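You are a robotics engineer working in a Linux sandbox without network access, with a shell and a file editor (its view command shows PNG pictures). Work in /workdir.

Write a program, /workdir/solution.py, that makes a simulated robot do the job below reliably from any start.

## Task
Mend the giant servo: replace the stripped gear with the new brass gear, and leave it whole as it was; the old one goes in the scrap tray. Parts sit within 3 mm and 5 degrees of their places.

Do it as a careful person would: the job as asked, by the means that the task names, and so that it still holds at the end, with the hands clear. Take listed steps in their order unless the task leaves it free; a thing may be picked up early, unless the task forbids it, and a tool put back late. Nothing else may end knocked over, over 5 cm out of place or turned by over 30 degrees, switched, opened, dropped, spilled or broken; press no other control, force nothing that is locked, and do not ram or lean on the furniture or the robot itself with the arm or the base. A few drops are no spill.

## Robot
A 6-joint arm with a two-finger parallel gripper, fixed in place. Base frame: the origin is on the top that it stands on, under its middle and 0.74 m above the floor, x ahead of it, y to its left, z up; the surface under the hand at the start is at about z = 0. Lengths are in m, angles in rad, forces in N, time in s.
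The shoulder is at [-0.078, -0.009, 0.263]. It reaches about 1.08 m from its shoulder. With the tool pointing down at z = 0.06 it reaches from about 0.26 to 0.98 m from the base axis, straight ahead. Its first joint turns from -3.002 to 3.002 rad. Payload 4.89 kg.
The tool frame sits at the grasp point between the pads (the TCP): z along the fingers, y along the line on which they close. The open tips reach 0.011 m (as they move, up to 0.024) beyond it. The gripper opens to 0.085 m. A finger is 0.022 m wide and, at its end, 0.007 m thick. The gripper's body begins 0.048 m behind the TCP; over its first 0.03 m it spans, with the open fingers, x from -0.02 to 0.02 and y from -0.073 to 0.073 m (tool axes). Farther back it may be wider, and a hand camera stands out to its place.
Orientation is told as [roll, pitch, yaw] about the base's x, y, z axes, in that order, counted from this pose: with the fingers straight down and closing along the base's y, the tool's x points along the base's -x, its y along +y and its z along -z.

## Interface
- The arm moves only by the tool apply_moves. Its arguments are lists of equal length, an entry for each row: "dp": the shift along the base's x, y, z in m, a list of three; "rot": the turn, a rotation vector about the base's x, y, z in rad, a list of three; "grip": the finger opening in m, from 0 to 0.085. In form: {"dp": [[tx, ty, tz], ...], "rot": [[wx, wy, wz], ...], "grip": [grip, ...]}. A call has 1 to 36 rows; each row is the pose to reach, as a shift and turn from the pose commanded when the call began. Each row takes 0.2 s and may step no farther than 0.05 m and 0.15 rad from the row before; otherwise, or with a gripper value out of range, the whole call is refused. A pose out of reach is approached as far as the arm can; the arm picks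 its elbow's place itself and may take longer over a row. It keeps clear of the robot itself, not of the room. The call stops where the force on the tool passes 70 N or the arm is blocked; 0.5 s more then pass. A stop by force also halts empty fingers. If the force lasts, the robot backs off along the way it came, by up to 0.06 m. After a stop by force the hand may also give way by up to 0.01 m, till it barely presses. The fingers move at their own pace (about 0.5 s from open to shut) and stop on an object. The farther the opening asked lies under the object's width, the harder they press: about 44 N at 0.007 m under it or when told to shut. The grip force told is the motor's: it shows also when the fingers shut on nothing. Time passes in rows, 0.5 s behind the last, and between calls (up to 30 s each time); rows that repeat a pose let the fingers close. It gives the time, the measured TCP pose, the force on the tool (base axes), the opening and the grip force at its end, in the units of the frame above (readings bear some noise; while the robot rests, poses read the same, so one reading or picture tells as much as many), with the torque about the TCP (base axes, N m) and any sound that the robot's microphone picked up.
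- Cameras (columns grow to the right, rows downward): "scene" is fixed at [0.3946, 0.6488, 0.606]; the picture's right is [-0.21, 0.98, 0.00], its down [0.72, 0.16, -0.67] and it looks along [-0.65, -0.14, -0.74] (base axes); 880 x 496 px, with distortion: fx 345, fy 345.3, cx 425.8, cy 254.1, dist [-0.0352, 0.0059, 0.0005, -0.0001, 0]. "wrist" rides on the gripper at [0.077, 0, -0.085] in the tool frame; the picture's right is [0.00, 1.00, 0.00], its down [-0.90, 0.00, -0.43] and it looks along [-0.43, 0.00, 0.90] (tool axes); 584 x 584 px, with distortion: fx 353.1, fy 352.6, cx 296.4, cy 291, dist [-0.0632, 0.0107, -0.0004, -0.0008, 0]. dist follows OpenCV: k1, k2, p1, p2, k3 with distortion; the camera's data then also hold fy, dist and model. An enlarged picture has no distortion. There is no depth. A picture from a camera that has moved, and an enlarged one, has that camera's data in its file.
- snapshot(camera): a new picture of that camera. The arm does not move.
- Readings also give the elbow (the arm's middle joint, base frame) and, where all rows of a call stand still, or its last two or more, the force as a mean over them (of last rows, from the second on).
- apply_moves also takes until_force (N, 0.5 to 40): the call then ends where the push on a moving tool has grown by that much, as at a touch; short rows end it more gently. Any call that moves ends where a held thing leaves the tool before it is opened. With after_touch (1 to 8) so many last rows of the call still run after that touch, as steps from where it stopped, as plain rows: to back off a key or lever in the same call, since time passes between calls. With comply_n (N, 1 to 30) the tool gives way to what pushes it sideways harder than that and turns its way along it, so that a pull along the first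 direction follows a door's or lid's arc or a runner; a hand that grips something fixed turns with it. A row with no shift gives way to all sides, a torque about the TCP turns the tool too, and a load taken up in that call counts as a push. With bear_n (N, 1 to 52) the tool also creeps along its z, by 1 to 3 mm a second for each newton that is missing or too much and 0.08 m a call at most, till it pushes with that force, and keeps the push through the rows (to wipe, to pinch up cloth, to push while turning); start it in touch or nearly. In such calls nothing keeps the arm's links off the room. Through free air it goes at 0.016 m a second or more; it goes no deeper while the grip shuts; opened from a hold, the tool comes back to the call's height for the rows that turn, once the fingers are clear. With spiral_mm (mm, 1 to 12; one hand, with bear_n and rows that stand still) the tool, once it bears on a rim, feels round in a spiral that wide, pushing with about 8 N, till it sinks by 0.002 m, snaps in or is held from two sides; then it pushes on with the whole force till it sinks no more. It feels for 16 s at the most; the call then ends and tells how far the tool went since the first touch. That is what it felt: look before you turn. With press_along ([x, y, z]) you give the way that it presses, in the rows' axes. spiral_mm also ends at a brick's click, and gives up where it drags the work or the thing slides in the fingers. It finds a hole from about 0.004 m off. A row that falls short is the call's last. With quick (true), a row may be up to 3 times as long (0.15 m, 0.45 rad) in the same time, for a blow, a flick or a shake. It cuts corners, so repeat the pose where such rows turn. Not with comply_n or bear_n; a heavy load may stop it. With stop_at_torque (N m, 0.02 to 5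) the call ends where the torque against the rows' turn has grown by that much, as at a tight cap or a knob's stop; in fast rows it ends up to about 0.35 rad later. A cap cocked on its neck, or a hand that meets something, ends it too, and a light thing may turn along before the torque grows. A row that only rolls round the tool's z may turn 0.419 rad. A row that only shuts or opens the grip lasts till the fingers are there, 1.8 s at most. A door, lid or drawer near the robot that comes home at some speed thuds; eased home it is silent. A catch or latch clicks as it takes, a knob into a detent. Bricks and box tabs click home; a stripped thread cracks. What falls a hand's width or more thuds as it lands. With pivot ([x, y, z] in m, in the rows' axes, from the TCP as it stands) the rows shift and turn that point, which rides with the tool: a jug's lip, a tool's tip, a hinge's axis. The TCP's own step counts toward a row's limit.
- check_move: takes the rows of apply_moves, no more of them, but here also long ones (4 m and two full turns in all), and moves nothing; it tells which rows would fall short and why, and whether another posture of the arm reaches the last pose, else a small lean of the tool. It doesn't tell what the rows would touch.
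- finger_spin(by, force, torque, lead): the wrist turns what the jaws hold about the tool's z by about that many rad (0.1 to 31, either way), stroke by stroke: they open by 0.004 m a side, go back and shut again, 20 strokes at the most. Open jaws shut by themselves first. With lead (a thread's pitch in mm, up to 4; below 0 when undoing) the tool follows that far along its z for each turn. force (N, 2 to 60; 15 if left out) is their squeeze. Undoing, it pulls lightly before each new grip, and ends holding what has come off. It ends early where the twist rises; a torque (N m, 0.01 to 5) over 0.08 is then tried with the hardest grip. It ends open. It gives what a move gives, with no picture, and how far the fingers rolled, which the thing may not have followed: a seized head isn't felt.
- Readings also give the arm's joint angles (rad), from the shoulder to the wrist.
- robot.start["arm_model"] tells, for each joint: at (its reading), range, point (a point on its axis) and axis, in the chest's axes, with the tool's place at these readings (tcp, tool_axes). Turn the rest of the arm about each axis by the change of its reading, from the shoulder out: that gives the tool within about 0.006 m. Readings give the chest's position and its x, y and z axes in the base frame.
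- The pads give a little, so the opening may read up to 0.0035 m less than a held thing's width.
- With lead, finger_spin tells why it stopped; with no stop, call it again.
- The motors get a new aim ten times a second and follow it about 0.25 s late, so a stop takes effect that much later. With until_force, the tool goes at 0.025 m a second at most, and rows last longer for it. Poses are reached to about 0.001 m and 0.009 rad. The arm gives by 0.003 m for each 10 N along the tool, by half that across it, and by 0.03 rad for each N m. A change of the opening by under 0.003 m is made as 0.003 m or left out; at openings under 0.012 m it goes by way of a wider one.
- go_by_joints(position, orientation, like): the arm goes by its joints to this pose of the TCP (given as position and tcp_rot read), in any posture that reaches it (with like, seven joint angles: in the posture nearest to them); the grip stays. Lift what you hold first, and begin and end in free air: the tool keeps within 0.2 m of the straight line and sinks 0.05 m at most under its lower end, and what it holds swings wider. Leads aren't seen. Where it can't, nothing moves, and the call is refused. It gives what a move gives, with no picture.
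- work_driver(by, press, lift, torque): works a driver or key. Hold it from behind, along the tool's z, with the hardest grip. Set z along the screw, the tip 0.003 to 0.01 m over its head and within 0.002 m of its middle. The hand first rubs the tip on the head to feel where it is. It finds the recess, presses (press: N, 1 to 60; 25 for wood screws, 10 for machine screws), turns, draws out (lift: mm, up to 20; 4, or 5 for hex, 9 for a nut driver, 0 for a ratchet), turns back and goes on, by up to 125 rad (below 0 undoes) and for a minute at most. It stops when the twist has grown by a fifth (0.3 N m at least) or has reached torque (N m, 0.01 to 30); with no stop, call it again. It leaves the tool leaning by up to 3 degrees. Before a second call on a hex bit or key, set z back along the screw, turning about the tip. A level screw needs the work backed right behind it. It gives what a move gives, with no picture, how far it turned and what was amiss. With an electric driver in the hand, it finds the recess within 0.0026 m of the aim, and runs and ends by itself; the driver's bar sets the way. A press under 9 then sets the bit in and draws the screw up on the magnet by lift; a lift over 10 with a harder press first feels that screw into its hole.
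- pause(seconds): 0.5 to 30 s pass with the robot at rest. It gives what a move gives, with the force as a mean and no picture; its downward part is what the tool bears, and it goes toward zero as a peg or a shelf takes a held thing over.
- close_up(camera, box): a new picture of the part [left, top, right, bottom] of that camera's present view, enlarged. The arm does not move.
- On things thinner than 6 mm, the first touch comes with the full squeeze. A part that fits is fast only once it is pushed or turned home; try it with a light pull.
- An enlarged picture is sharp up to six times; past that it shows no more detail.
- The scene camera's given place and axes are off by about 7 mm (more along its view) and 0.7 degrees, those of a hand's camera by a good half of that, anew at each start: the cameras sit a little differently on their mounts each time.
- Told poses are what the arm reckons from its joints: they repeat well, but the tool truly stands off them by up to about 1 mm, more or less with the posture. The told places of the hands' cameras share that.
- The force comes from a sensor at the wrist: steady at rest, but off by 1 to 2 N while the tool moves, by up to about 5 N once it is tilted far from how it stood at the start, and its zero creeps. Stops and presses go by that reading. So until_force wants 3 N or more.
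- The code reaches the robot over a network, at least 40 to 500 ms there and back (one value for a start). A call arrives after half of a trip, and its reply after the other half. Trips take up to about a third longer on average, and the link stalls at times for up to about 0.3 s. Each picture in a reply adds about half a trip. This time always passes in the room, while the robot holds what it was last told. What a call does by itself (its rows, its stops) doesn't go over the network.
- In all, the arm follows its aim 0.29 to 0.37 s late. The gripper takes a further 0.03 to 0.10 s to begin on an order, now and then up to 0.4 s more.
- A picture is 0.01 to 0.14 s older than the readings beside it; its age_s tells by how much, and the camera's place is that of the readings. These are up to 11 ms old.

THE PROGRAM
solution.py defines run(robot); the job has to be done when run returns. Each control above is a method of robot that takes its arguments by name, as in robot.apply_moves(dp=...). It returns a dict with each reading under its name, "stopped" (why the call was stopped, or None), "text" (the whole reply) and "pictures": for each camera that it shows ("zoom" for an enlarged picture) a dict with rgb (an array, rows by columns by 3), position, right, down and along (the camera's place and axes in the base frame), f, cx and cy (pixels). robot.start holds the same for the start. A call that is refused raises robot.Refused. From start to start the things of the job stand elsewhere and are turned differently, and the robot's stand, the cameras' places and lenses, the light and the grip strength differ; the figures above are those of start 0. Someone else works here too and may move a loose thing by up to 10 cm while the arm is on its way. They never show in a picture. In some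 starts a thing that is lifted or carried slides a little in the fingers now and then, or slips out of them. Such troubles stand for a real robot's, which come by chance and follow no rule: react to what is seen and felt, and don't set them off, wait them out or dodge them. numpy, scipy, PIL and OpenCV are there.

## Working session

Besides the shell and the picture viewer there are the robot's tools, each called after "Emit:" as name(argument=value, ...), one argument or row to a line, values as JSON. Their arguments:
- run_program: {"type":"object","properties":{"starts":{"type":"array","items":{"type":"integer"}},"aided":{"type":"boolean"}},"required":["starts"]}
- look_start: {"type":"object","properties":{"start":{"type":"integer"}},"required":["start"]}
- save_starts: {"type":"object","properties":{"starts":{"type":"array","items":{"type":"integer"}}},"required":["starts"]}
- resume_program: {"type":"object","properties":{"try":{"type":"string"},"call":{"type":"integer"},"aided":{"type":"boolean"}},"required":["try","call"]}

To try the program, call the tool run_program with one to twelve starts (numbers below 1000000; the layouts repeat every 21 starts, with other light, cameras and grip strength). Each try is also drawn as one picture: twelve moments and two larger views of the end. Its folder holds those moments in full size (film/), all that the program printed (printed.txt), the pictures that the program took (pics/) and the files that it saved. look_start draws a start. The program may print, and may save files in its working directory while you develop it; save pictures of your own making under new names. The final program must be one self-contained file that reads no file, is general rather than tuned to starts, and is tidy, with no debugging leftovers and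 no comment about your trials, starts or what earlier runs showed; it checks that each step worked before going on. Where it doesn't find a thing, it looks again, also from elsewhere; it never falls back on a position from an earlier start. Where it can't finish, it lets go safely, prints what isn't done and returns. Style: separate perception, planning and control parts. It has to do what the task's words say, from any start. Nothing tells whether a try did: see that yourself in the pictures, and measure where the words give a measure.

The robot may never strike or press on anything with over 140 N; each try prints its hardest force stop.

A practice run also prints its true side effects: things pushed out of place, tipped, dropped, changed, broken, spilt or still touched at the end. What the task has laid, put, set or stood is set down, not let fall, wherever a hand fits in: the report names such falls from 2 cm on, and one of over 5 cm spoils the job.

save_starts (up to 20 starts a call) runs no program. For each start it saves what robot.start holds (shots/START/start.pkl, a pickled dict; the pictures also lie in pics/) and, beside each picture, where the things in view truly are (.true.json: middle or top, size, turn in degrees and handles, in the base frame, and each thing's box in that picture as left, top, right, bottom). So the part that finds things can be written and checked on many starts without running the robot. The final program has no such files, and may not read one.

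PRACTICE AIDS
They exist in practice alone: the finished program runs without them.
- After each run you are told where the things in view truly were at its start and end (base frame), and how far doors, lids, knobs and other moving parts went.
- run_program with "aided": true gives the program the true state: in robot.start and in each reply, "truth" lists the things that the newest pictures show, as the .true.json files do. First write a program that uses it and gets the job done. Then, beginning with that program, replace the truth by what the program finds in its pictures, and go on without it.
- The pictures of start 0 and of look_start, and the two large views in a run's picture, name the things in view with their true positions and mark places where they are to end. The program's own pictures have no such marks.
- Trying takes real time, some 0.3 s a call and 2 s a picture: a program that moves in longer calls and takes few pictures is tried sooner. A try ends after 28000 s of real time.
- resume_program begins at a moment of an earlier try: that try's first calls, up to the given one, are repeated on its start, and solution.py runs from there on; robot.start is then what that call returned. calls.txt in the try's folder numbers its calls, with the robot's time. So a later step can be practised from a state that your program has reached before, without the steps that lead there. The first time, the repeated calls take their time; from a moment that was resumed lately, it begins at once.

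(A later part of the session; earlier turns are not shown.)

View /workdir/runs/010_start2/film.png

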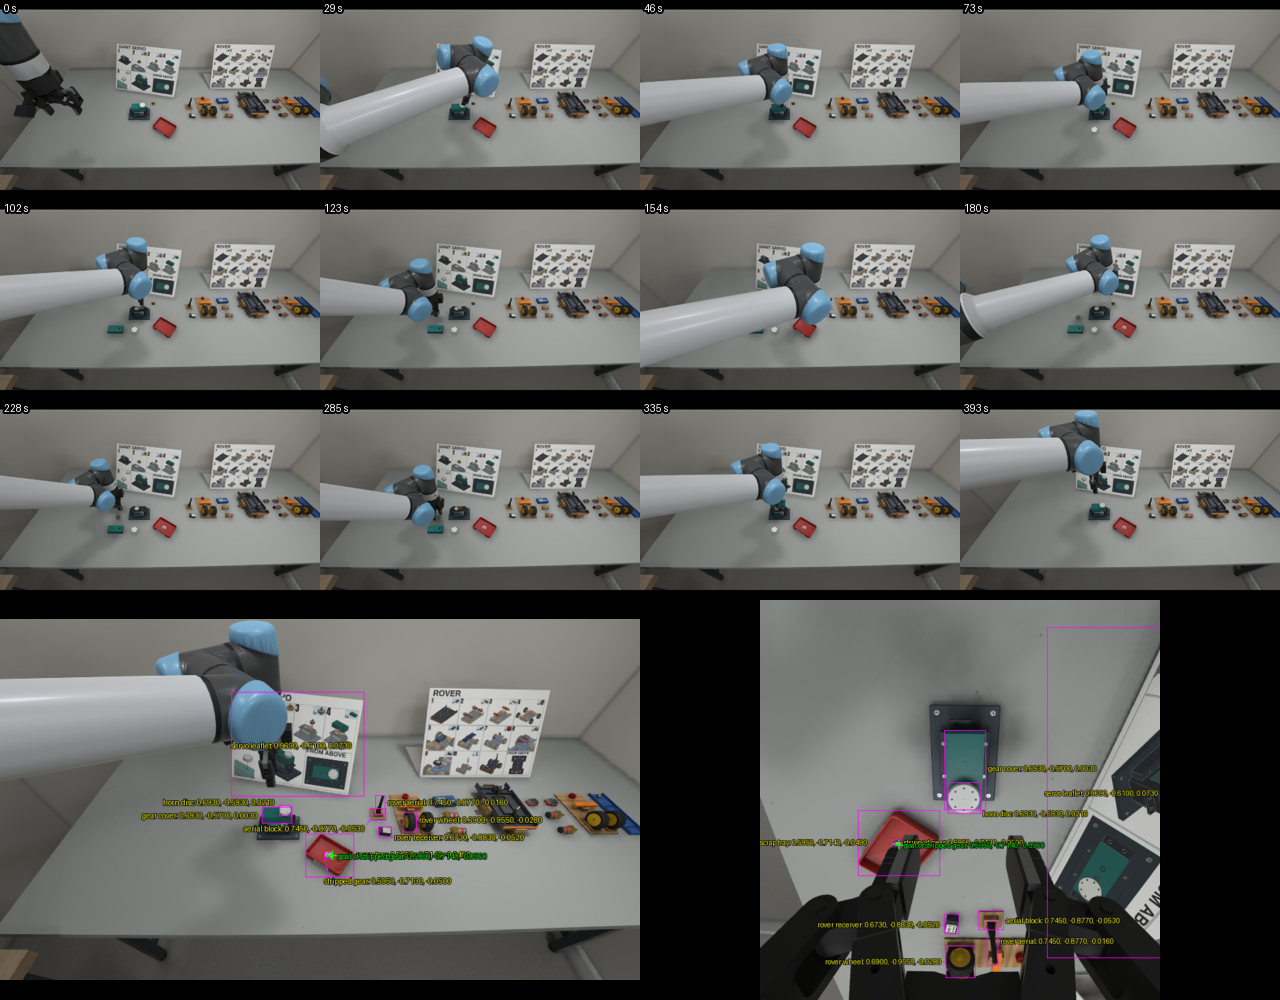

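```bash
cd /workdir/dev; wc -l src/*.py harness.py; cat build.sh; cat src/1_geo.py src/2_shape.py src/3_models.py
```

```text
   83 src/1_geo.py
  118 src/2_shape.py
  145 src/3_models.py
  148 src/4_view.py
  248 src/5_detect.py
  228 src/6_plan.py
  151 src/7_control.py
  408 src/8_job.py
   94 harness.py
 1623 total
#!/bin/bash
# build.sh [harness]
cd /workdir/dev
python3 - "$@" <<'PY'
import glob,sys
s='\n\n'.join(open(f).read() for f in sorted(glob.glob('src/*.py')))
open('sol.py','w').write(s)
if len(sys.argv)>1:
    if sys.argv[1]!='clean': s+='\n\n'+''.join(open(f).read() for f in sys.argv[1:])
    open('../solution.py','w').write(s)
PY
"""Mends the giant servo: swaps the stripped gear for the brass one and puts the old one in the scrap tray.

Models      the shapes of the servo, its parts, the tray and the hand
Perception  fits those shapes to the edges in the pictures and maps the free table
Planning    picks grips, parking spots and ways that the arm reaches and that touch nothing
Control     moves the arm and works the cameras
Job         takes the servo apart, swaps the gear and puts it together, checking each step
"""
from dataclasses import dataclass
from functools import cached_property, lru_cache

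import cv2
import numpy as np
from scipy.optimize import least_squares
from scipy.spatial.transform import Rotation

MM = 0.001
DEG = np.pi / 180
UP = np.array([0.0, 0.0, 1.0])


# ======================================================================= Geometry

def turn(vector):
    return Rotation.from_rotvec(vector).as_matrix()


def turn_vector(matrix):
    return Rotation.from_matrix(matrix).as_rotvec()


def turn_z(angle):
    return turn(UP * angle)


def unit(vector):
    return vector / np.maximum(np.linalg.norm(vector, axis=-1, keepdims=True), 1e-12)


def wrap(angle, period=2 * np.pi):
    return (angle + period / 2) % period - period / 2


class Pose:
    """A rigid placement: position p and rotation matrix R."""

    def __init__(self, p=(0, 0, 0), R=None):
        self.p = np.array(p, float)
        self.R = np.eye(3) if R is None else np.array(R, float)

    def __matmul__(self, other):
        return Pose(self(other.p), self.R @ other.R)

    def __call__(self, points):
        return np.asarray(points, float) @ self.R.T + self.p

    def inverse(self):
        return Pose(-self.p @ self.R, self.R.T)

    def shifted(self, shift):
        return Pose(self.p + shift, self.R)

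    def nudged(self, step):
        """Shifted by step[:3] and turned about its origin by step[3:], in its own axes."""
        return self @ Pose(step[:3], turn(step[3:]))

    def raised(self, height):
        return self.shifted(UP * height)

    def leaned(self, R):
        """Turned about its origin by a rotation given in the outer axes."""
        return Pose(self.p, R @ self.R)

    def upright(self):
        return Pose(self.p, turn_z(self.yaw))

    @property
    def yaw(self):
        return np.arctan2(self.R[1, 0] - self.R[0, 1], self.R[0, 0] + self.R[1, 1])

    @property
    def tilt(self):
        return np.arccos(np.clip(self.R[2, 2], -1, 1))
# ======================================================================= Models

class Shape:
    """Edges to be matched to a picture and solids that hide them. Sizes are given in mm."""

    def __init__(self, pitch=1.0):
        self.pitch = pitch
        self.points, self.tangents, self.faces = np.zeros((3, 0, 3))
        self.boxes, self.cylinders, self.outlined = [], [], []

    def _add(self, points, tangents, face):
        self.points = np.vstack([self.points, points * MM])
        self.tangents = np.vstack([self.tangents, unit(np.broadcast_to(tangents, points.shape))])
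        self.faces = np.vstack([self.faces, np.tile(UP * face, (len(points), 1))])

    def line(self, a, b, face=0):
        a, b = np.array(a, float), np.array(b, float)
        count = max(1, round(np.linalg.norm(b - a) / self.pitch))
        self._add(a + np.outer((np.arange(count) + 0.5) / count, b - a), b - a, face)

    def circle(self, radius, z, at=(0, 0), face=0, count=12):
        count = max(count, round(2 * np.pi * radius / self.pitch))
        angle = np.arange(count) * 2 * np.pi / count
        cos, sin, zero = np.cos(angle), np.sin(angle), np.zeros(count)
        self._add(np.c_[at[0] + radius * cos, at[1] + radius * sin, zero + z], np.c_[-sin, cos, zero], face)

    def rectangle(self, length, width, z, at=(0, 0), corner=0.0):
        x, y = length / 2, width / 2
        for s in (-1, 1):
            self.line((at[0] - x + corner, at[1] + s * y, z), (at[0] + x - corner, at[1] + s * y, z))
            self.line((at[0] + s * x, at[1] - y + corner, z), (at[0] + s * x, at[1] + y - corner, z))

    def block(self, length, width, low, high, at=(0, 0), edges=True):
        self.boxes.append((np.array([at[0] - length / 2, at[1] - width / 2, low]) * MM,
                           np.array([at[0] + length / 2, at[1] + width / 2, high]) * MM))
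        if edges:
            self.rectangle(length, width, low, at)
            self.rectangle(length, width, high, at)
            for x in (at[0] - length / 2, at[0] + length / 2):
                for y in (at[1] - width / 2, at[1] + width / 2):
                    self.line((x, y, low), (x, y, high))

    def rod(self, radius, low, high, at=(0, 0), rims=(), outline=False):
        self.cylinders.append(np.array([*at, radius, low, high]) * MM)
        if outline:
            self.outlined.append(self.cylinders[-1])
        for z in rims:
            self.circle(radius, z, at)

    def teeth(self, count, tip, root, low, high, faces):
        """A spur gear, with the outline of its upper (1) and lower (-1) face."""
        self.rod((tip + root) / 2, low, high)
        step = 2 * np.pi / count
        profile = [(0.0, root), (0.16, tip), (0.44, tip), (0.6, root), (1.0, root)]
        for face in faces:
            for tooth in range(count):
                corners = [(r * np.cos((tooth + a) * step), r * np.sin((tooth + a) * step),
                            high if face > 0 else low) for a, r in profile]
                for a, b in zip(corners, corners[1:]):
                    self.line(a, b, face)

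    def distance(self, points):
        """How far each point, in the shape's frame, lies outside the solids."""
        gaps = [np.abs(points - (low + high) / 2) - (high - low) / 2 for low, high in self.boxes]
        gaps += [np.c_[np.linalg.norm(points[:, :2] - (x, y), axis=1) - radius,
                       np.abs(points[:, 2] - (low + high) / 2) - (high - low) / 2]
                 for x, y, radius, low, high in self.cylinders]
        return np.min([np.linalg.norm(np.maximum(g, 0), axis=1) + np.minimum(g.max(1), 0) for g in gaps], 0)

    def skins(self, spacing):
        """For each solid, points on its surface about so far apart."""
        def steps(low, high):
            return np.linspace(low, high, int((high - low) / spacing) + 2)

        for low, high in self.boxes:
            grid = np.stack(np.meshgrid(*map(steps, low, high)), -1).reshape(-1, 3)
            yield grid[((grid == low) | (grid == high)).any(1)]
        for x, y, radius, low, high in self.cylinders:
            angle, z = (a.ravel() for a in np.meshgrid(np.arange(16) * np.pi / 8, steps(low, high)))
            yield np.c_[x + radius * np.cos(angle), y + radius * np.sin(angle), z]

    @cached_property
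    def surface(self):
        return np.vstack(list(self.skins(0.008)))

    def hides(self, points, eye, skin=0.15 * MM):
        """Which of the points lie behind a solid, seen from the eye; all in the shape's frame."""
        ray = eye - points
        ray[np.abs(ray) < 1e-9] = 1e-9
        hidden = np.zeros(len(points), bool)
        for low, high in self.boxes:
            a, b = (low + skin - points) / ray, (high - skin - points) / ray
            hidden |= np.maximum(np.minimum(a, b).max(1), 0) < np.minimum(np.maximum(a, b).min(1), 1)
        flat = (ray[:, :2] ** 2).sum(1)
        for x, y, radius, low, high in self.cylinders:
            offset = points[:, :2] - (x, y)
            middle = -(offset * ray[:, :2]).sum(1) / flat
            half = np.sqrt(np.maximum(middle ** 2 - ((offset ** 2).sum(1) - (radius - skin) ** 2) / flat, 0))
            a, b = (low + skin - points[:, 2]) / ray[:, 2], (high - skin - points[:, 2]) / ray[:, 2]
            enter = np.maximum(np.maximum(middle - half, np.minimum(a, b)), 0)
            hidden |= enter < np.minimum(np.minimum(middle + half, np.maximum(a, b)), 1)
        return hidden

    def edges(self, eye):
        """Points and tangents of the edges that show from the eye, in the shape's frame."""
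        facing = (unit(eye - self.points) * self.faces).sum(1) >= 0.15 * np.abs(self.faces[:, 2])
        points, tangents = [self.points[facing]], [self.tangents[facing]]
        for x, y, radius, low, high in self.outlined:
            toward = eye[:2] - (x, y)
            if np.linalg.norm(toward) > 2 * radius:
                z = np.arange(low + self.pitch * MM / 2, high, self.pitch * MM)
                for side in (-1, 1):
                    angle = np.arctan2(toward[1], toward[0]) + side * np.arccos(radius / np.linalg.norm(toward))
                    points.append(np.c_[0 * z + x + radius * np.cos(angle), 0 * z + y + radius * np.sin(angle), z])
                    tangents.append(np.tile(UP, (len(z), 1)))
        points, tangents = np.vstack(points), np.vstack(tangents)
        shows = ~self.hides(points, eye)
        return points[shows], tangents[shows]
def case_shape():
    """The servo's case on its plate. The origin is on the table, x points toward the output shaft."""
    shape = Shape(1.2)
    shape.block(122, 82, 0, 8.5, edges=False)
    shape.block(64, 60, 8, 24.5, edges=False)
    shape.block(80, 38, 8, 52, edges=False)
    shape.block(99, 34, 40, 44, edges=False)
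    shape.block(76, 34, 50, 54.5, edges=False)
    shape.rod(11.6, 52, 56, (-11, 0))
    shape.rod(5, 56, 61, (-11, 0))
    shape.rod(1.5, 52, 65, (-11, 0))
    shape.rod(1.5, 52, 70, (5, 0))
    shape.rod(2.2, 52, 60, (23, 0))
    shape.rectangle(122.1, 82.7, 9.0, corner=3)
    for x in (-1, 1):
        for y in (-1, 1):
            shape.circle(3.12, 9.75, (52.9 * x, 33 * y), count=32)
            shape.circle(2.16, 25.55, (20 * x, 24.6 * y), count=24)
    return shape


def add_cover(shape, z=0.0):
    shape.block(80, 38, z, z + 22)
    shape.circle(8.45, z + 22.55, (23, 0), face=1)
    shape.circle(5.0, z + 22.55, (23, 0), face=1)
    return shape


def add_horn(shape, x=0.0, z=0.0):
    shape.rod(16, z + 3.6, z + 10.5, (x, 0), rims=(z + 3.6, z + 10.5), outline=True)
    shape.rod(15.4, z + 10, z + 11.1, (x, 0))
    shape.rod(6, z, z + 3.6, (x, 0), rims=(z,))
    for angle in np.arange(8) * np.pi / 4:
        shape.circle(0.95, z + 11.1, (x + 12 * np.cos(angle), 12 * np.sin(angle)), face=1)
    return shape


def gear_shape(detailed):
    shape = Shape(0.9)
    shape.teeth(30, 12.17, 10.98, 0, 4, faces=(-1, 1))
    if detailed:
        shape.teeth(13, 5.67, 4.48, 4, 12.5, faces=(1,))
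    else:
        shape.rod(5.1, 4, 12.5)
    shape.circle(1.8, 12.5, face=1, count=24)
    shape.circle(1.8, 0, face=-1, count=24)
    return shape


def output_shape(detailed):
    shape = Shape(0.9)
    shape.teeth(34, 13.66, 12.46, 10.4, 15.4, faces=(-1, 1))
    if detailed:
        shape.teeth(15, 3.33, 3.0, 23.2, 29.45, faces=(1,))
    else:
        shape.rod(3.2, 23.2, 29.45, rims=(29.45,), outline=True)
    shape.rod(4.08, 15.4, 23.2, rims=(23.2,), outline=True)
    shape.rod(5.5, 0, 10.4, rims=(0,), outline=True)
    return shape


def tray_shape():
    shape = Shape(3.0)
    shape.block(109, 79, 0, 4, edges=False)
    for side in (-1, 1):
        shape.block(4, 79, 0, 22, (side * 52.5, 0), edges=False)
        shape.block(109, 4, 0, 22, (0, side * 37.5), edges=False)
    for z in (0.5, 22):
        shape.rectangle(109, 79, z, corner=9)
    return shape


def tip_reach(gap):
    """How far the fingertips lie beyond the TCP at an opening; they swing on links."""
    return np.sqrt(0.0572 ** 2 - (gap / 2 - 0.0055) ** 2) - 0.0329


@lru_cache(maxsize=64)
def hand_shape(gap):
    """The gripper at an opening, in the tool frame."""
    shape, half, tip = Shape(), gap / 2 / MM, tip_reach(gap) / MM
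    for side in (-1, 1):
        shape.block(22, 7.5, tip - 38, tip, (0, side * (half + 3.75)), edges=False)
        shape.block(27, 14, tip - 40, tip - 18, (0, side * (half + 14)), edges=False)
        shape.block(39, 30, -50, tip - 40, (0, side * (half + 14)), edges=False)
    shape.block(40, 2 * max(half + 31, 58), -78, -48, edges=False)
    return shape


def wrist_shape():
    """The hand camera and the wrist, in the tool frame."""
    shape = Shape()
    shape.rod(45, -170, -78)
    shape.block(40, 40, -125, -78, (84, 0), edges=False)
    shape.block(30, 40, -150, -105, (-55, 0), edges=False)
    shape.rod(62, -300, -170)
    return shape


@dataclass(eq=False)
class Part:
    """A loose part. Its origin is in the middle of its foot and z is its axis; lengths are in m."""
    name: str
    shape: Shape
    plain: Shape         # the shape without teeth, for a first rough match
    radius: float
    height: float
    period: float        # the smallest turn after which it fits as before
    seat: Pose           # its place in the servo
    engages: float       # how far it comes up before it is free of the servo
    width: float         # the opening at which the fingers hold it
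    band: tuple          # between which heights they hold it
    tips: float          # the height that the fingertips go down to
    push: float = 0.0    # the force that snaps it home, if it needs one
    colour: str = ""

    @property
    def round(self):
        return self.period < np.pi

    @property
    def opening(self):
        return self.width + 0.016

    def middle(self, pose):
        return pose((0, 0, self.height / 2))


def gear(name, colour):
    return Part(name, gear_shape(True), gear_shape(False), 0.0122, 0.0125, 12 * DEG, Pose((0.005, 0, 0.0564)),
                0.014, 0.0097, (0.004, 0.0125), 0.0055, colour=colour)


CASE = case_shape()
WHOLE_SERVO = add_horn(add_cover(case_shape(), 52), 23, 75.05)
TRAY = tray_shape()
WRIST = wrist_shape()
HORN = Part("horn disc", *[add_horn(Shape(0.8))] * 2, 0.016, 0.0111, 45 * DEG,
            Pose((0.023, 0, 0.07505)), 0.007, 0.032, (0.0036, 0.0105), 0.002, push=22)
COVER = Part("gear cover", *[add_cover(Shape(1.0))] * 2, 0.0443, 0.0226, 360 * DEG,
             Pose((0, 0, 0.052)), 0.030, 0.0378, (0.0, 0.022), 0.006, push=31, colour="teal")
OUTPUT_GEAR = Part("output gear", output_shape(True), output_shape(False), 0.0137, 0.0295, 360 / 34 * DEG,
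                   Pose((0.023, 0, 0.052)), 0.009, 0.0254, (0.0104, 0.0154), 0.0075)
OLD_GEAR = gear("stripped gear", "")
NEW_GEAR = gear("brass gear", "brass")
```

```bash
cd /workdir/dev; cat src/4_view.py src/5_detect.py
```

```text
# ======================================================================= Perception

class View:
    """An undistorted picture and the pose of the camera that took it."""

    def __init__(self, picture):
        self.f, self.centre = picture["f"], np.array([picture["cx"], picture["cy"]])
        rgb = np.ascontiguousarray(picture["rgb"])
        if picture.get("dist") is not None:
            lens = np.array([[self.f, 0, self.centre[0]], [0, picture.get("fy", self.f), self.centre[1]], [0, 0, 1]])
            ideal = lens.copy()
            ideal[1, 1] = self.f
            rgb = cv2.undistort(rgb, lens, np.array(picture["dist"], float), None, ideal)
        self.rgb = rgb.astype(np.float32)
        self.size = np.array(rgb.shape[1::-1])
        axes = np.array([picture["right"], picture["down"], picture["along"]]).T
        self.pose = Pose(picture["position"], Rotation.from_matrix(axes).as_matrix())
        self.tool = None
        self.covers = []
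        self._gradients, self._fields = {}, {}

    def project(self, points, pose=None):
        local = (pose or self.pose).inverse()(points)
        return local[..., :2] / np.maximum(local[..., 2:], 1e-3) * self.f + self.centre

    def rays(self, pixels):
        flat = (np.asarray(pixels, float) - self.centre) / self.f
        return np.concatenate([flat, np.ones_like(flat[..., :1])], -1) @ self.pose.R.T

    def at_height(self, pixels, z):
        rays = self.rays(pixels)
        return self.pose.p + rays * (z - self.pose.p[2]) / np.minimum(rays[..., 2:], -1e-3)

    def scale(self, point):
        """Pixels to the metre at a point."""
        return self.f / max(self.pose.inverse()(point)[2], 1e-3)

    def contains(self, pixels, margin=0):
        return ((pixels >= margin) & (pixels <= self.size - 1 - margin)).all(-1)

    def gradients(self, blur):
        """Each colour's gradients, scaled to the height of the step that makes them, and its local level."""
        if blur not in self._gradients:
            smooth = cv2.GaussianBlur(self.rgb, (0, 0), float(np.hypot(blur, 0.6)))
            gain = float(np.hypot(blur, 1.0) * 2.5 / 8)
            self._gradients[blur] = (cv2.Sobel(smooth, cv2.CV_32F, 1, 0) * gain,
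                                     cv2.Sobel(smooth, cv2.CV_32F, 0, 1) * gain, smooth + 40)
        return self._gradients[blur]

    def directions(self, blur):
        """Edge direction at each pixel as a doubled angle, with a length near 1 on a clear edge."""
        if blur not in self._fields:
            gx, gy, level = self.gradients(blur)
            gx, gy = gx / level, gy / level
            xx, yy, xy = (gx * gx).mean(2), (gy * gy).mean(2), (gx * gy).mean(2)
            norm = xx + yy + 0.04 ** 2 + 0.15 * cv2.GaussianBlur(xx + yy, (0, 0), 2.5 * blur)
            self._fields[blur] = np.dstack([xx - yy, 2 * xy]) / norm[..., None]
        return self._fields[blur]


def sample(image, pixels):
    pixels = np.asarray(pixels, np.float32)
    return cv2.remap(image, pixels[..., 0], pixels[..., 1], cv2.INTER_LINEAR)


def outline(view, shape, pose, covers=()):
    """The edge points of a placed shape that show in a view, with their pixels and normals there."""
    points, tangents = shape.edges(pose.inverse()(view.pose.p))
    world = pose(points)
    pixels = view.project(world)
    along = view.project(pose(points + tangents * 1e-4)) - pixels
    shows = view.contains(pixels, 4) & (np.linalg.norm(along, axis=1) > 0.25e-4 * view.scale(pose.p))
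    for cover, where in [*view.covers, *covers]:
        back = where.inverse()
        shows &= ~cover.hides(back(world), back(view.pose.p), skin=-0.4 * MM)
    return points[shows], pixels[shows], unit(along[shows])[:, ::-1] * (1, -1)


def find_edges(view, pixels, normals, reach, blur):
    """For each pixel, the offset along its normal to the likeliest edge, and how clear that is (0 to 1)."""
    offsets = np.arange(-np.ceil(reach) - 1, np.ceil(reach) + 1.1, 0.5)
    spots = pixels[:, None] + offsets[:, None] * normals[:, None]
    gx, gy, level = (sample(image, spots) for image in view.gradients(blur))
    gx, gy = gx / level.mean(1, keepdims=True), gy / level.mean(1, keepdims=True)
    nx, ny = normals[:, 0, None, None], normals[:, 1, None, None]
    across = np.sqrt(((gx * nx + gy * ny) ** 2).mean(2))
    aligned = across ** 2 / ((gx ** 2 + gy ** 2).mean(2) + 1e-9)
    left, middle, right = across[:, :-2], across[:, 1:-1], across[:, 2:]
    clear = ((middle >= left) & (middle > right)) * aligned[:, 1:-1] ** 3 * middle ** 2 / (middle ** 2 + 0.04 ** 2)
    best = np.argmax(clear * middle ** 0.3 * np.exp(-(offsets[1:-1] / reach) ** 2), 1)
    pick = np.arange(len(pixels)), best
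    bend = np.minimum(left[pick] - 2 * middle[pick] + right[pick], -1e-9)
    return offsets[1:-1][best] + np.clip(0.25 * (left[pick] - right[pick]) / bend, -0.25, 0.25), clear[pick]


def adjust(scene, spread, reaches, blur=1.2):
    """Fits parameters to the pictures' edges.

    scene(x) lists (view, camera pose, shape, pose, covers) for the parameters x, spread is how far each
    of them is expected to be from 0, and reaches is how far to look for an edge in each round, in pixels.
    Returns the parameters and, for each item of the scene, the share of its edges that were met.
    """
    spread = np.asarray(spread, float)
    x = np.zeros(len(spread))
    for reach in reaches:
        found = []
        for view, camera, shape, pose, covers in scene(x * spread):
            view.pose = camera
            points, pixels, normals = outline(view, shape, pose, covers)
            offset, clear = find_edges(view, pixels, normals, reach, blur) if len(points) else np.zeros((2, 0))
            found.append((points, pixels + offset[:, None] * normals, normals, clear))

        def misses(x):
            return [((view.project(pose(points), camera) - goals) * normals).sum(1)
                    for (view, camera, _, pose, _), (points, goals, normals, _) in zip(scene(x * spread), found)]

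        clear = np.concatenate([item[3] for item in found])
        start = np.concatenate(misses(x))
        slope = np.array([np.concatenate(misses(x + 1e-3 * e)) - start for e in np.eye(len(x))]).T * 1e3
        step = np.zeros(len(x))
        for _ in range(6):
            weight = clear / (1 + ((start + slope @ step) / max(0.4 * reach, 1.0)) ** 2) ** 2
            step = -np.linalg.solve(slope.T * weight @ slope + np.eye(len(x)), slope.T @ (weight * start) + x)
        x = x + step
    met = []
    for (_, camera, shape, pose, _), (*_, clear), miss in zip(scene(x * spread), found, misses(x)):
        expected = max(len(miss), 0.3 * len(shape.edges(pose.inverse()(camera.p))[0]), 20)
        met.append(float(np.sum(clear * np.exp(-(miss / 1.6) ** 4)) / expected))
    return x * spread, met


def best_shift(view, shape, pose, radius, blur, covers=()):
    """The shift in pixels, within a radius, that best lays a placed shape on the picture, and its score."""
    _, pixels, normals = outline(view, shape, pose, covers)
    if len(pixels) < 20:
        return np.zeros(2), 0.0
    stride = max(1, int(blur))
    field = view.directions(blur)[::stride, ::stride]
    cells, reach = np.rint(pixels / stride).astype(int), int(radius / stride) + 1
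    low, high = cells.min(0), cells.max(0)
    stencil = np.zeros((*(high - low + 1)[::-1], 2), np.float32)
    np.add.at(stencil, tuple((cells - low).T[::-1]),
              np.c_[normals[:, 0] ** 2 - normals[:, 1] ** 2, 2 * normals[:, 0] * normals[:, 1]])
    field = cv2.copyMakeBorder(field, *[reach + 1] * 4, cv2.BORDER_CONSTANT)
    window = field[low[1] + 1:high[1] + 2 * reach + 2, low[0] + 1:high[0] + 2 * reach + 2]
    scores = cv2.matchTemplate(window, stencil, cv2.TM_CCORR) / len(pixels)
    _, score, _, place = cv2.minMaxLoc(scores)
    return (np.array(place) - reach) * float(stride), score
def match(view, shape, guesses, radius, blur, covers=()):
    """Slides each guess sideways to where it fits best; (score, pose) pairs, the best first."""
    matches = []
    for pose in guesses:
        scale = view.scale(pose.p)
        shift, score = best_shift(view, shape, pose, radius * scale, max(1, round(blur * scale)), covers)
        anchor = pose(shape.points.mean(0))
        matches.append((score, pose.shifted(view.at_height(view.project(anchor) + shift, anchor[2]) - anchor)))
    return sorted(matches, key=lambda item: -item[0])


def refine(views, shape, pose, spread, reach, covers=(), axes=np.eye(3)):
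    """Fits a pose to the edges within reach. spread is for shifts along and turns about the given axes."""
    def moved(x):
        return Pose(pose.p + axes @ x[:3], turn(axes @ x[3:]) @ pose.R)

    pixels = reach * views[0].scale(pose.p)
    x, met = adjust(lambda x: [(view, view.pose, shape, moved(x), covers) for view in views], spread,
                    [max(2.0, pixels * share) for share in (1, 0.8, 0.6, 0.45, 0.3, 0.2, 0.2)])
    return float(np.mean(met)), moved(x)


def spun(pose, span, step):
    """The pose turned about its axis in steps over a span."""
    count = int(np.ceil(span / step))
    return [pose @ Pose(R=turn_z(angle)) for angle in (np.arange(count) - count // 2) * span / count]


def find_part(view, part, guesses, radius, spread, covers=(), axes=np.eye(3)):
    """The share of its edges met and the pose of a part that lies within a radius of one of the guesses."""
    blur = 0.012 * part.radius
    guesses = [turned for pose in guesses for turned in spun(pose, part.period, 3 * DEG)]
    results = []
    for _, pose in match(view, part.plain, guesses, radius, 2 * blur, covers if radius < 0.015 else ())[:3]:
        if part.plain is not part.shape:
            pose = refine([view], part.plain, pose, spread, 1 * MM, covers, axes)[1]
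            pose = match(view, part.shape, spun(pose, 2 * np.pi, part.period + 1e-9), 0.4 * MM, blur, covers)[0][1]
        results.append(refine([view], part.shape, pose, spread, 6 * blur, covers, axes))
    return max(results, key=lambda item: item[0])


def find_resting(view, part, guess, radius, covers):
    """The share of its edges met and the pose of a part that stands within a radius of a guess."""
    met, pose = find_part(view, part, [guess], radius, (0.003, 0.003, 0.002, 0.005, 0.005, 0.1), covers)
    if part in (OLD_GEAR, NEW_GEAR) and is_brass(view, part, pose) != (part is NEW_GEAR):
        return 0.0, pose
    return met, pose


def find_held(view, part, held):
    """The share of its edges met and the pose in the tool frame of a part that may have slid in the fingers."""
    spread, results = (0.003, 0.0005, 0.003, 0.02, 0.1, 0.1), []
    band = Pose(held((0, 0, np.mean(part.band))))
    for pitch in np.array([0, 10, -10, 20, -20, 32, -32]) * DEG:
        guess = view.tool @ band @ Pose(R=turn((0, pitch, 0))) @ band.inverse() @ held
        results.append(find_part(view, part, [guess], 0.007, spread, axes=view.tool.R))
        if results[-1][0] > 0.5:
            break
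    met, pose = max(results, key=lambda item: item[0])
    ray = unit(pose.p - view.pose.p)
    depth_doubt = np.clip((view.tool(held.p) - pose.p) @ ray, -0.6 * MM, 0.6 * MM)
    return met, view.tool.inverse() @ pose.shifted(ray * depth_doubt)


def colour_mask(rgb, colour):
    r, g, b = np.moveaxis(cv2.GaussianBlur(rgb, (0, 0), 0.8) + 8, -1, 0)
    if colour == "teal":
        return (g > 1.35 * r) & (b > 1.15 * r) & (g > 0.9 * b) & (b > 0.7 * g) & (g > 35)
    if colour == "red":
        return (r > 1.33 * g) & (r > 1.33 * b) & (g < 1.3 * b) & (r > 40)
    return (g > 1.35 * b) & (r > 1.35 * b) & (r > 0.95 * g) & (r < 1.6 * g) & (g > 40)


def blobs(mask, smallest):
    """(area, middle) of the mask's blobs in pixels, the largest first."""
    _, _, stats, middles = cv2.connectedComponentsWithStats(mask.astype(np.uint8))
    found = [(area, middle) for area, middle in zip(stats[1:, cv2.CC_STAT_AREA], middles[1:]) if area >= smallest]
    return sorted(found, key=lambda item: -item[0])


def silhouette(view, bodies, margin=0):
    """The pixels that the bodies cover."""
    mask = np.zeros(view.size[::-1], np.uint8)
    for shape, pose in bodies:
        for skin in shape.skins(1.0):
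            corners = np.clip(view.project(pose(skin)), -1e4, 1e4)
            cv2.fillConvexPoly(mask, cv2.convexHull(np.rint(corners).astype(np.int32)), 1)
    return cv2.dilate(mask, disc(margin)) > 0


def disc(radius):
    return cv2.getStructuringElement(cv2.MORPH_ELLIPSE, (2 * int(radius) + 1,) * 2)


def colour_spots(view, colour, z, smallest, largest):
    """Where patches of a colour lie, if at a height z, whose area is within bounds there."""
    spots = [(area, view.at_height(middle, z)) for area, middle in blobs(colour_mask(view.rgb, colour), 12)]
    return [spot for area, spot in spots if smallest < area / view.scale(spot) ** 2 < largest]


def is_brass(view, part, pose):
    """Whether a gear is deep yellow somewhere; glare may wash out most of it."""
    r, g, b = (view.gradients(1)[2] - 32)[silhouette(view, [(part.shape, pose)])].T
    return (b < 0.68 * np.minimum(r, g)).sum() > 0.05 * len(b)


def find_servo(view, spot):
    """The share of its edges met and the rough pose of a whole servo whose cover shows toward a spot."""
    guesses = [Pose(view.at_height(view.project(spot), z + 0.07) - 0.07 * UP, turn_z(yaw * DEG))
               for z in (-0.09, -0.06, -0.03, 0.0, 0.03) for yaw in range(0, 360, 9)]
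    pose = match(view, WHOLE_SERVO, guesses, 0.035, 1.8 * MM)[0][1]
    return refine([view], WHOLE_SERVO, pose, (0.02, 0.02, 0.02, 1e-4, 1e-4, 0.1), 5 * MM)


def calibrate(views, servo, mount):
    """Finds the camera's true pose on the tool, the error of the tool's tilt and the servo's pose, all at once."""
    spread = np.array([0.004, 0.004, 0.007, 0.008, 0.008, 0.008, 0.002, 0.002, 0.01, 0.01, 0.02, 0.03])

    def unpack(x):
        return mount.nudged(x[:6]), turn((x[6], x[7], 0)), Pose(servo.p + x[8:11], turn_z(x[11]) @ servo.R)

    def scene(x):
        camera, lean, pose = unpack(x)
        return [(view, view.tool.leaned(lean) @ camera, WHOLE_SERVO, pose, ()) for view in views]

    marks, seen = WHOLE_SERVO.points[::25], []
    for view in views:
        guesses = [servo.shifted(unit(view.pose.p - servo.p) * depth) for depth in (-0.012, 0, 0.012)]
        pose = match(view, WHOLE_SERVO, guesses, 0.025, 1.0 * MM)[0][1]
        pose = refine([view], WHOLE_SERVO, pose, (0.01, 0.01, 0.01, 0.01, 0.01, 0.05), 3 * MM)[1]
        seen.append(view.project(pose(marks)))

    def misses(x):
        return np.concatenate([x] + [(view.project(pose(marks), camera) - pixels).ravel() for
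                                     (view, camera, _, pose, _), pixels in zip(scene(x * spread), seen)])

    rough = least_squares(misses, np.zeros(len(spread)), loss="soft_l1").x * spread
    x, met = adjust(lambda x: scene(rough + x), spread, (6, 4, 3, 2, 2, 2))
    return (*unpack(rough + x), min(met))


def find_tray(view, table, covers=()):
    """How well the red tray fits (0 to 1) and its pose; the pose is None where nothing like it shows."""
    red = colour_mask(view.rgb, "red")
    shows = ~silhouette(view, [*view.covers, *covers])
    results = []
    for spot in colour_spots(view, "red", table + 0.012, 0.002, 0.016):
        guesses = [Pose((*spot[:2], table), turn_z(yaw * DEG)) for yaw in range(0, 180, 5)]
        for _, pose in match(view, TRAY, guesses, 0.04, 2 * MM, covers)[:6]:
            pose = refine([view], TRAY, pose, (0.01, 0.01, 1e-4, 1e-4, 1e-4, 0.1), 4 * MM, covers)[1]
            inside = silhouette(view, [(TRAY, pose)]) & shows
            around = silhouette(view, [(TRAY, pose)], 0.02 * view.scale(spot)) & shows
            whole = max((inside | around & red).sum(), 0.005 * view.scale(spot) ** 2)
            results.append(((inside & red).sum() / whole, pose))
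    return max(results, key=lambda item: item[0], default=(0.0, None))


class TableMap:
    """What is bare table around the servo, and how high the unknown things on it may be."""
    CELL, HALF = 0.002, 200
    STEEPEST, LOWEST, TALLEST = 2.5, 0.012, 0.28

    def __init__(self, servo):
        self.origin = servo.p - (self.CELL * self.HALF, self.CELL * self.HALF, 0)
        steps = np.arange(2 * self.HALF + 1) * self.CELL
        self.points = self.origin + np.stack(np.meshgrid(steps, steps, [0.0]), -1)[:, :, 0]
        self.bare = np.zeros(self.points.shape[:2], bool)
        self.explained = np.zeros_like(self.bare)
        self.depth = self.room = None

    def update(self, view, known):
        """Reads a wide view. Bare table is smooth, of one tint, and all of one piece with the known bodies."""
        pixels = view.project(self.points)

        def read(mask):
            return sample(mask.astype(np.uint8), pixels) > 0

        gx, gy, level = view.gradients(1)
        rough = sample(np.sqrt(((gx ** 2 + gy ** 2) / level ** 2).mean(2)), pixels)
        colour = sample(np.log(level - 20), pixels)
        steep = unit(view.pose.p - self.points)[..., 2] > 0.6
        seen = view.contains(pixels, 3) & steep & ~read(silhouette(view, view.covers, 8))
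        explained = seen & read(silhouette(view, known, 3 + 0.003 * view.f / (view.pose.p - self.origin)[2]))
        open_table = seen & ~explained
        usual = open_table & self.bare
        if usual.sum() < 1000:
            usual = open_table & (np.linalg.norm(self.points - self.points[self.HALF, self.HALF], axis=-1) < 0.13)
        if usual.sum() < 200:
            return
        colour -= np.median(colour[usual], 0)
        shade = colour.mean(2)
        tint = np.linalg.norm(colour - shade[..., None], axis=2)
        bare = open_table & (rough < max(0.05, 3.5 * np.median(rough[usual]))) & (tint < 0.09) & (np.abs(shade) < 0.6)
        _, labels, stats, _ = cv2.connectedComponentsWithStats((~bare).astype(np.uint8))
        bare |= (stats[:, cv2.CC_STAT_AREA] < 30)[labels]
        bare = np.where(seen, cv2.morphologyEx(bare.astype(np.uint8), cv2.MORPH_OPEN, disc(2)) > 0, self.bare)
        self.explained = np.where(seen, explained, self.explained)
        _, labels = cv2.connectedComponents((bare | self.explained).astype(np.uint8))
        self.bare = bare & (labels == np.bincount(labels[bare], minlength=1).argmax())
        unknown = cv2.morphologyEx((~self.bare & ~self.explained).astype(np.uint8), cv2.MORPH_OPEN, disc(2))
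        self.depth = self._distance(unknown) - self._distance(1 - unknown)
        self.room = self._distance(cv2.morphologyEx(self.bare.astype(np.uint8), cv2.MORPH_CLOSE, disc(2)))

    def _distance(self, mask):
        return cv2.distanceTransform(mask, cv2.DIST_L2, 5) * self.CELL

    def cells(self, points):
        index = np.clip(np.rint((points[..., :2] - self.origin[:2]) / self.CELL).astype(int), 0, 2 * self.HALF)
        return index[..., 1], index[..., 0]

    def things(self, smallest, largest):
        """The middles of the unknown things that stand alone and have an area within bounds."""
        return [self.origin + (*middle * self.CELL, 0) for area, middle in blobs(self.depth > 0, 1)
                if smallest < area * self.CELL ** 2 < largest]

    def clearance(self, points):
        """How far the points stay from the unknown things, taken as heaps with steep sides."""
        depth, z = self.depth[self.cells(points)], points[:, 2] - self.origin[2]
        slope = (z - self.LOWEST - self.STEEPEST * depth) / np.hypot(1, self.STEEPEST)
        return np.max([-depth, slope, z - self.TALLEST], 0).min()


class Bench:
    """What is known of the table: the servo, the tray, where each part lies, and a map of the rest."""

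    def __init__(self, servo):
        self.servo, self.table, self.tray = servo, servo.p[2], None
        self.seats = {part: servo @ part.seat for part in (HORN, COVER, OUTPUT_GEAR, OLD_GEAR, NEW_GEAR)}
        self.places = {part: seat for part, seat in self.seats.items() if part is not NEW_GEAR}
        self.map = TableMap(servo)

    def bodies(self, but=None):
        fixed = [(CASE, self.servo)] + ([(TRAY, self.tray)] if self.tray else [])
        return fixed + [(part.shape, pose) for part, pose in self.places.items() if part is not but]

    def seated(self, part):
        if part not in self.places:
            return False
        error = self.seats[part].inverse() @ self.places[part]
        return np.linalg.norm(error.p) < 0.002 and error.tilt < 3 * DEG

    def on_table(self, part):
        return part in self.places and abs(self.places[part].p[2] - self.table) < 0.003

    def in_tray(self, part):
        if part not in self.places or self.tray is None:
            return False
        return (np.abs(self.tray.inverse()(part.middle(self.places[part]))) < (0.048, 0.033, 0.022)).all()
```

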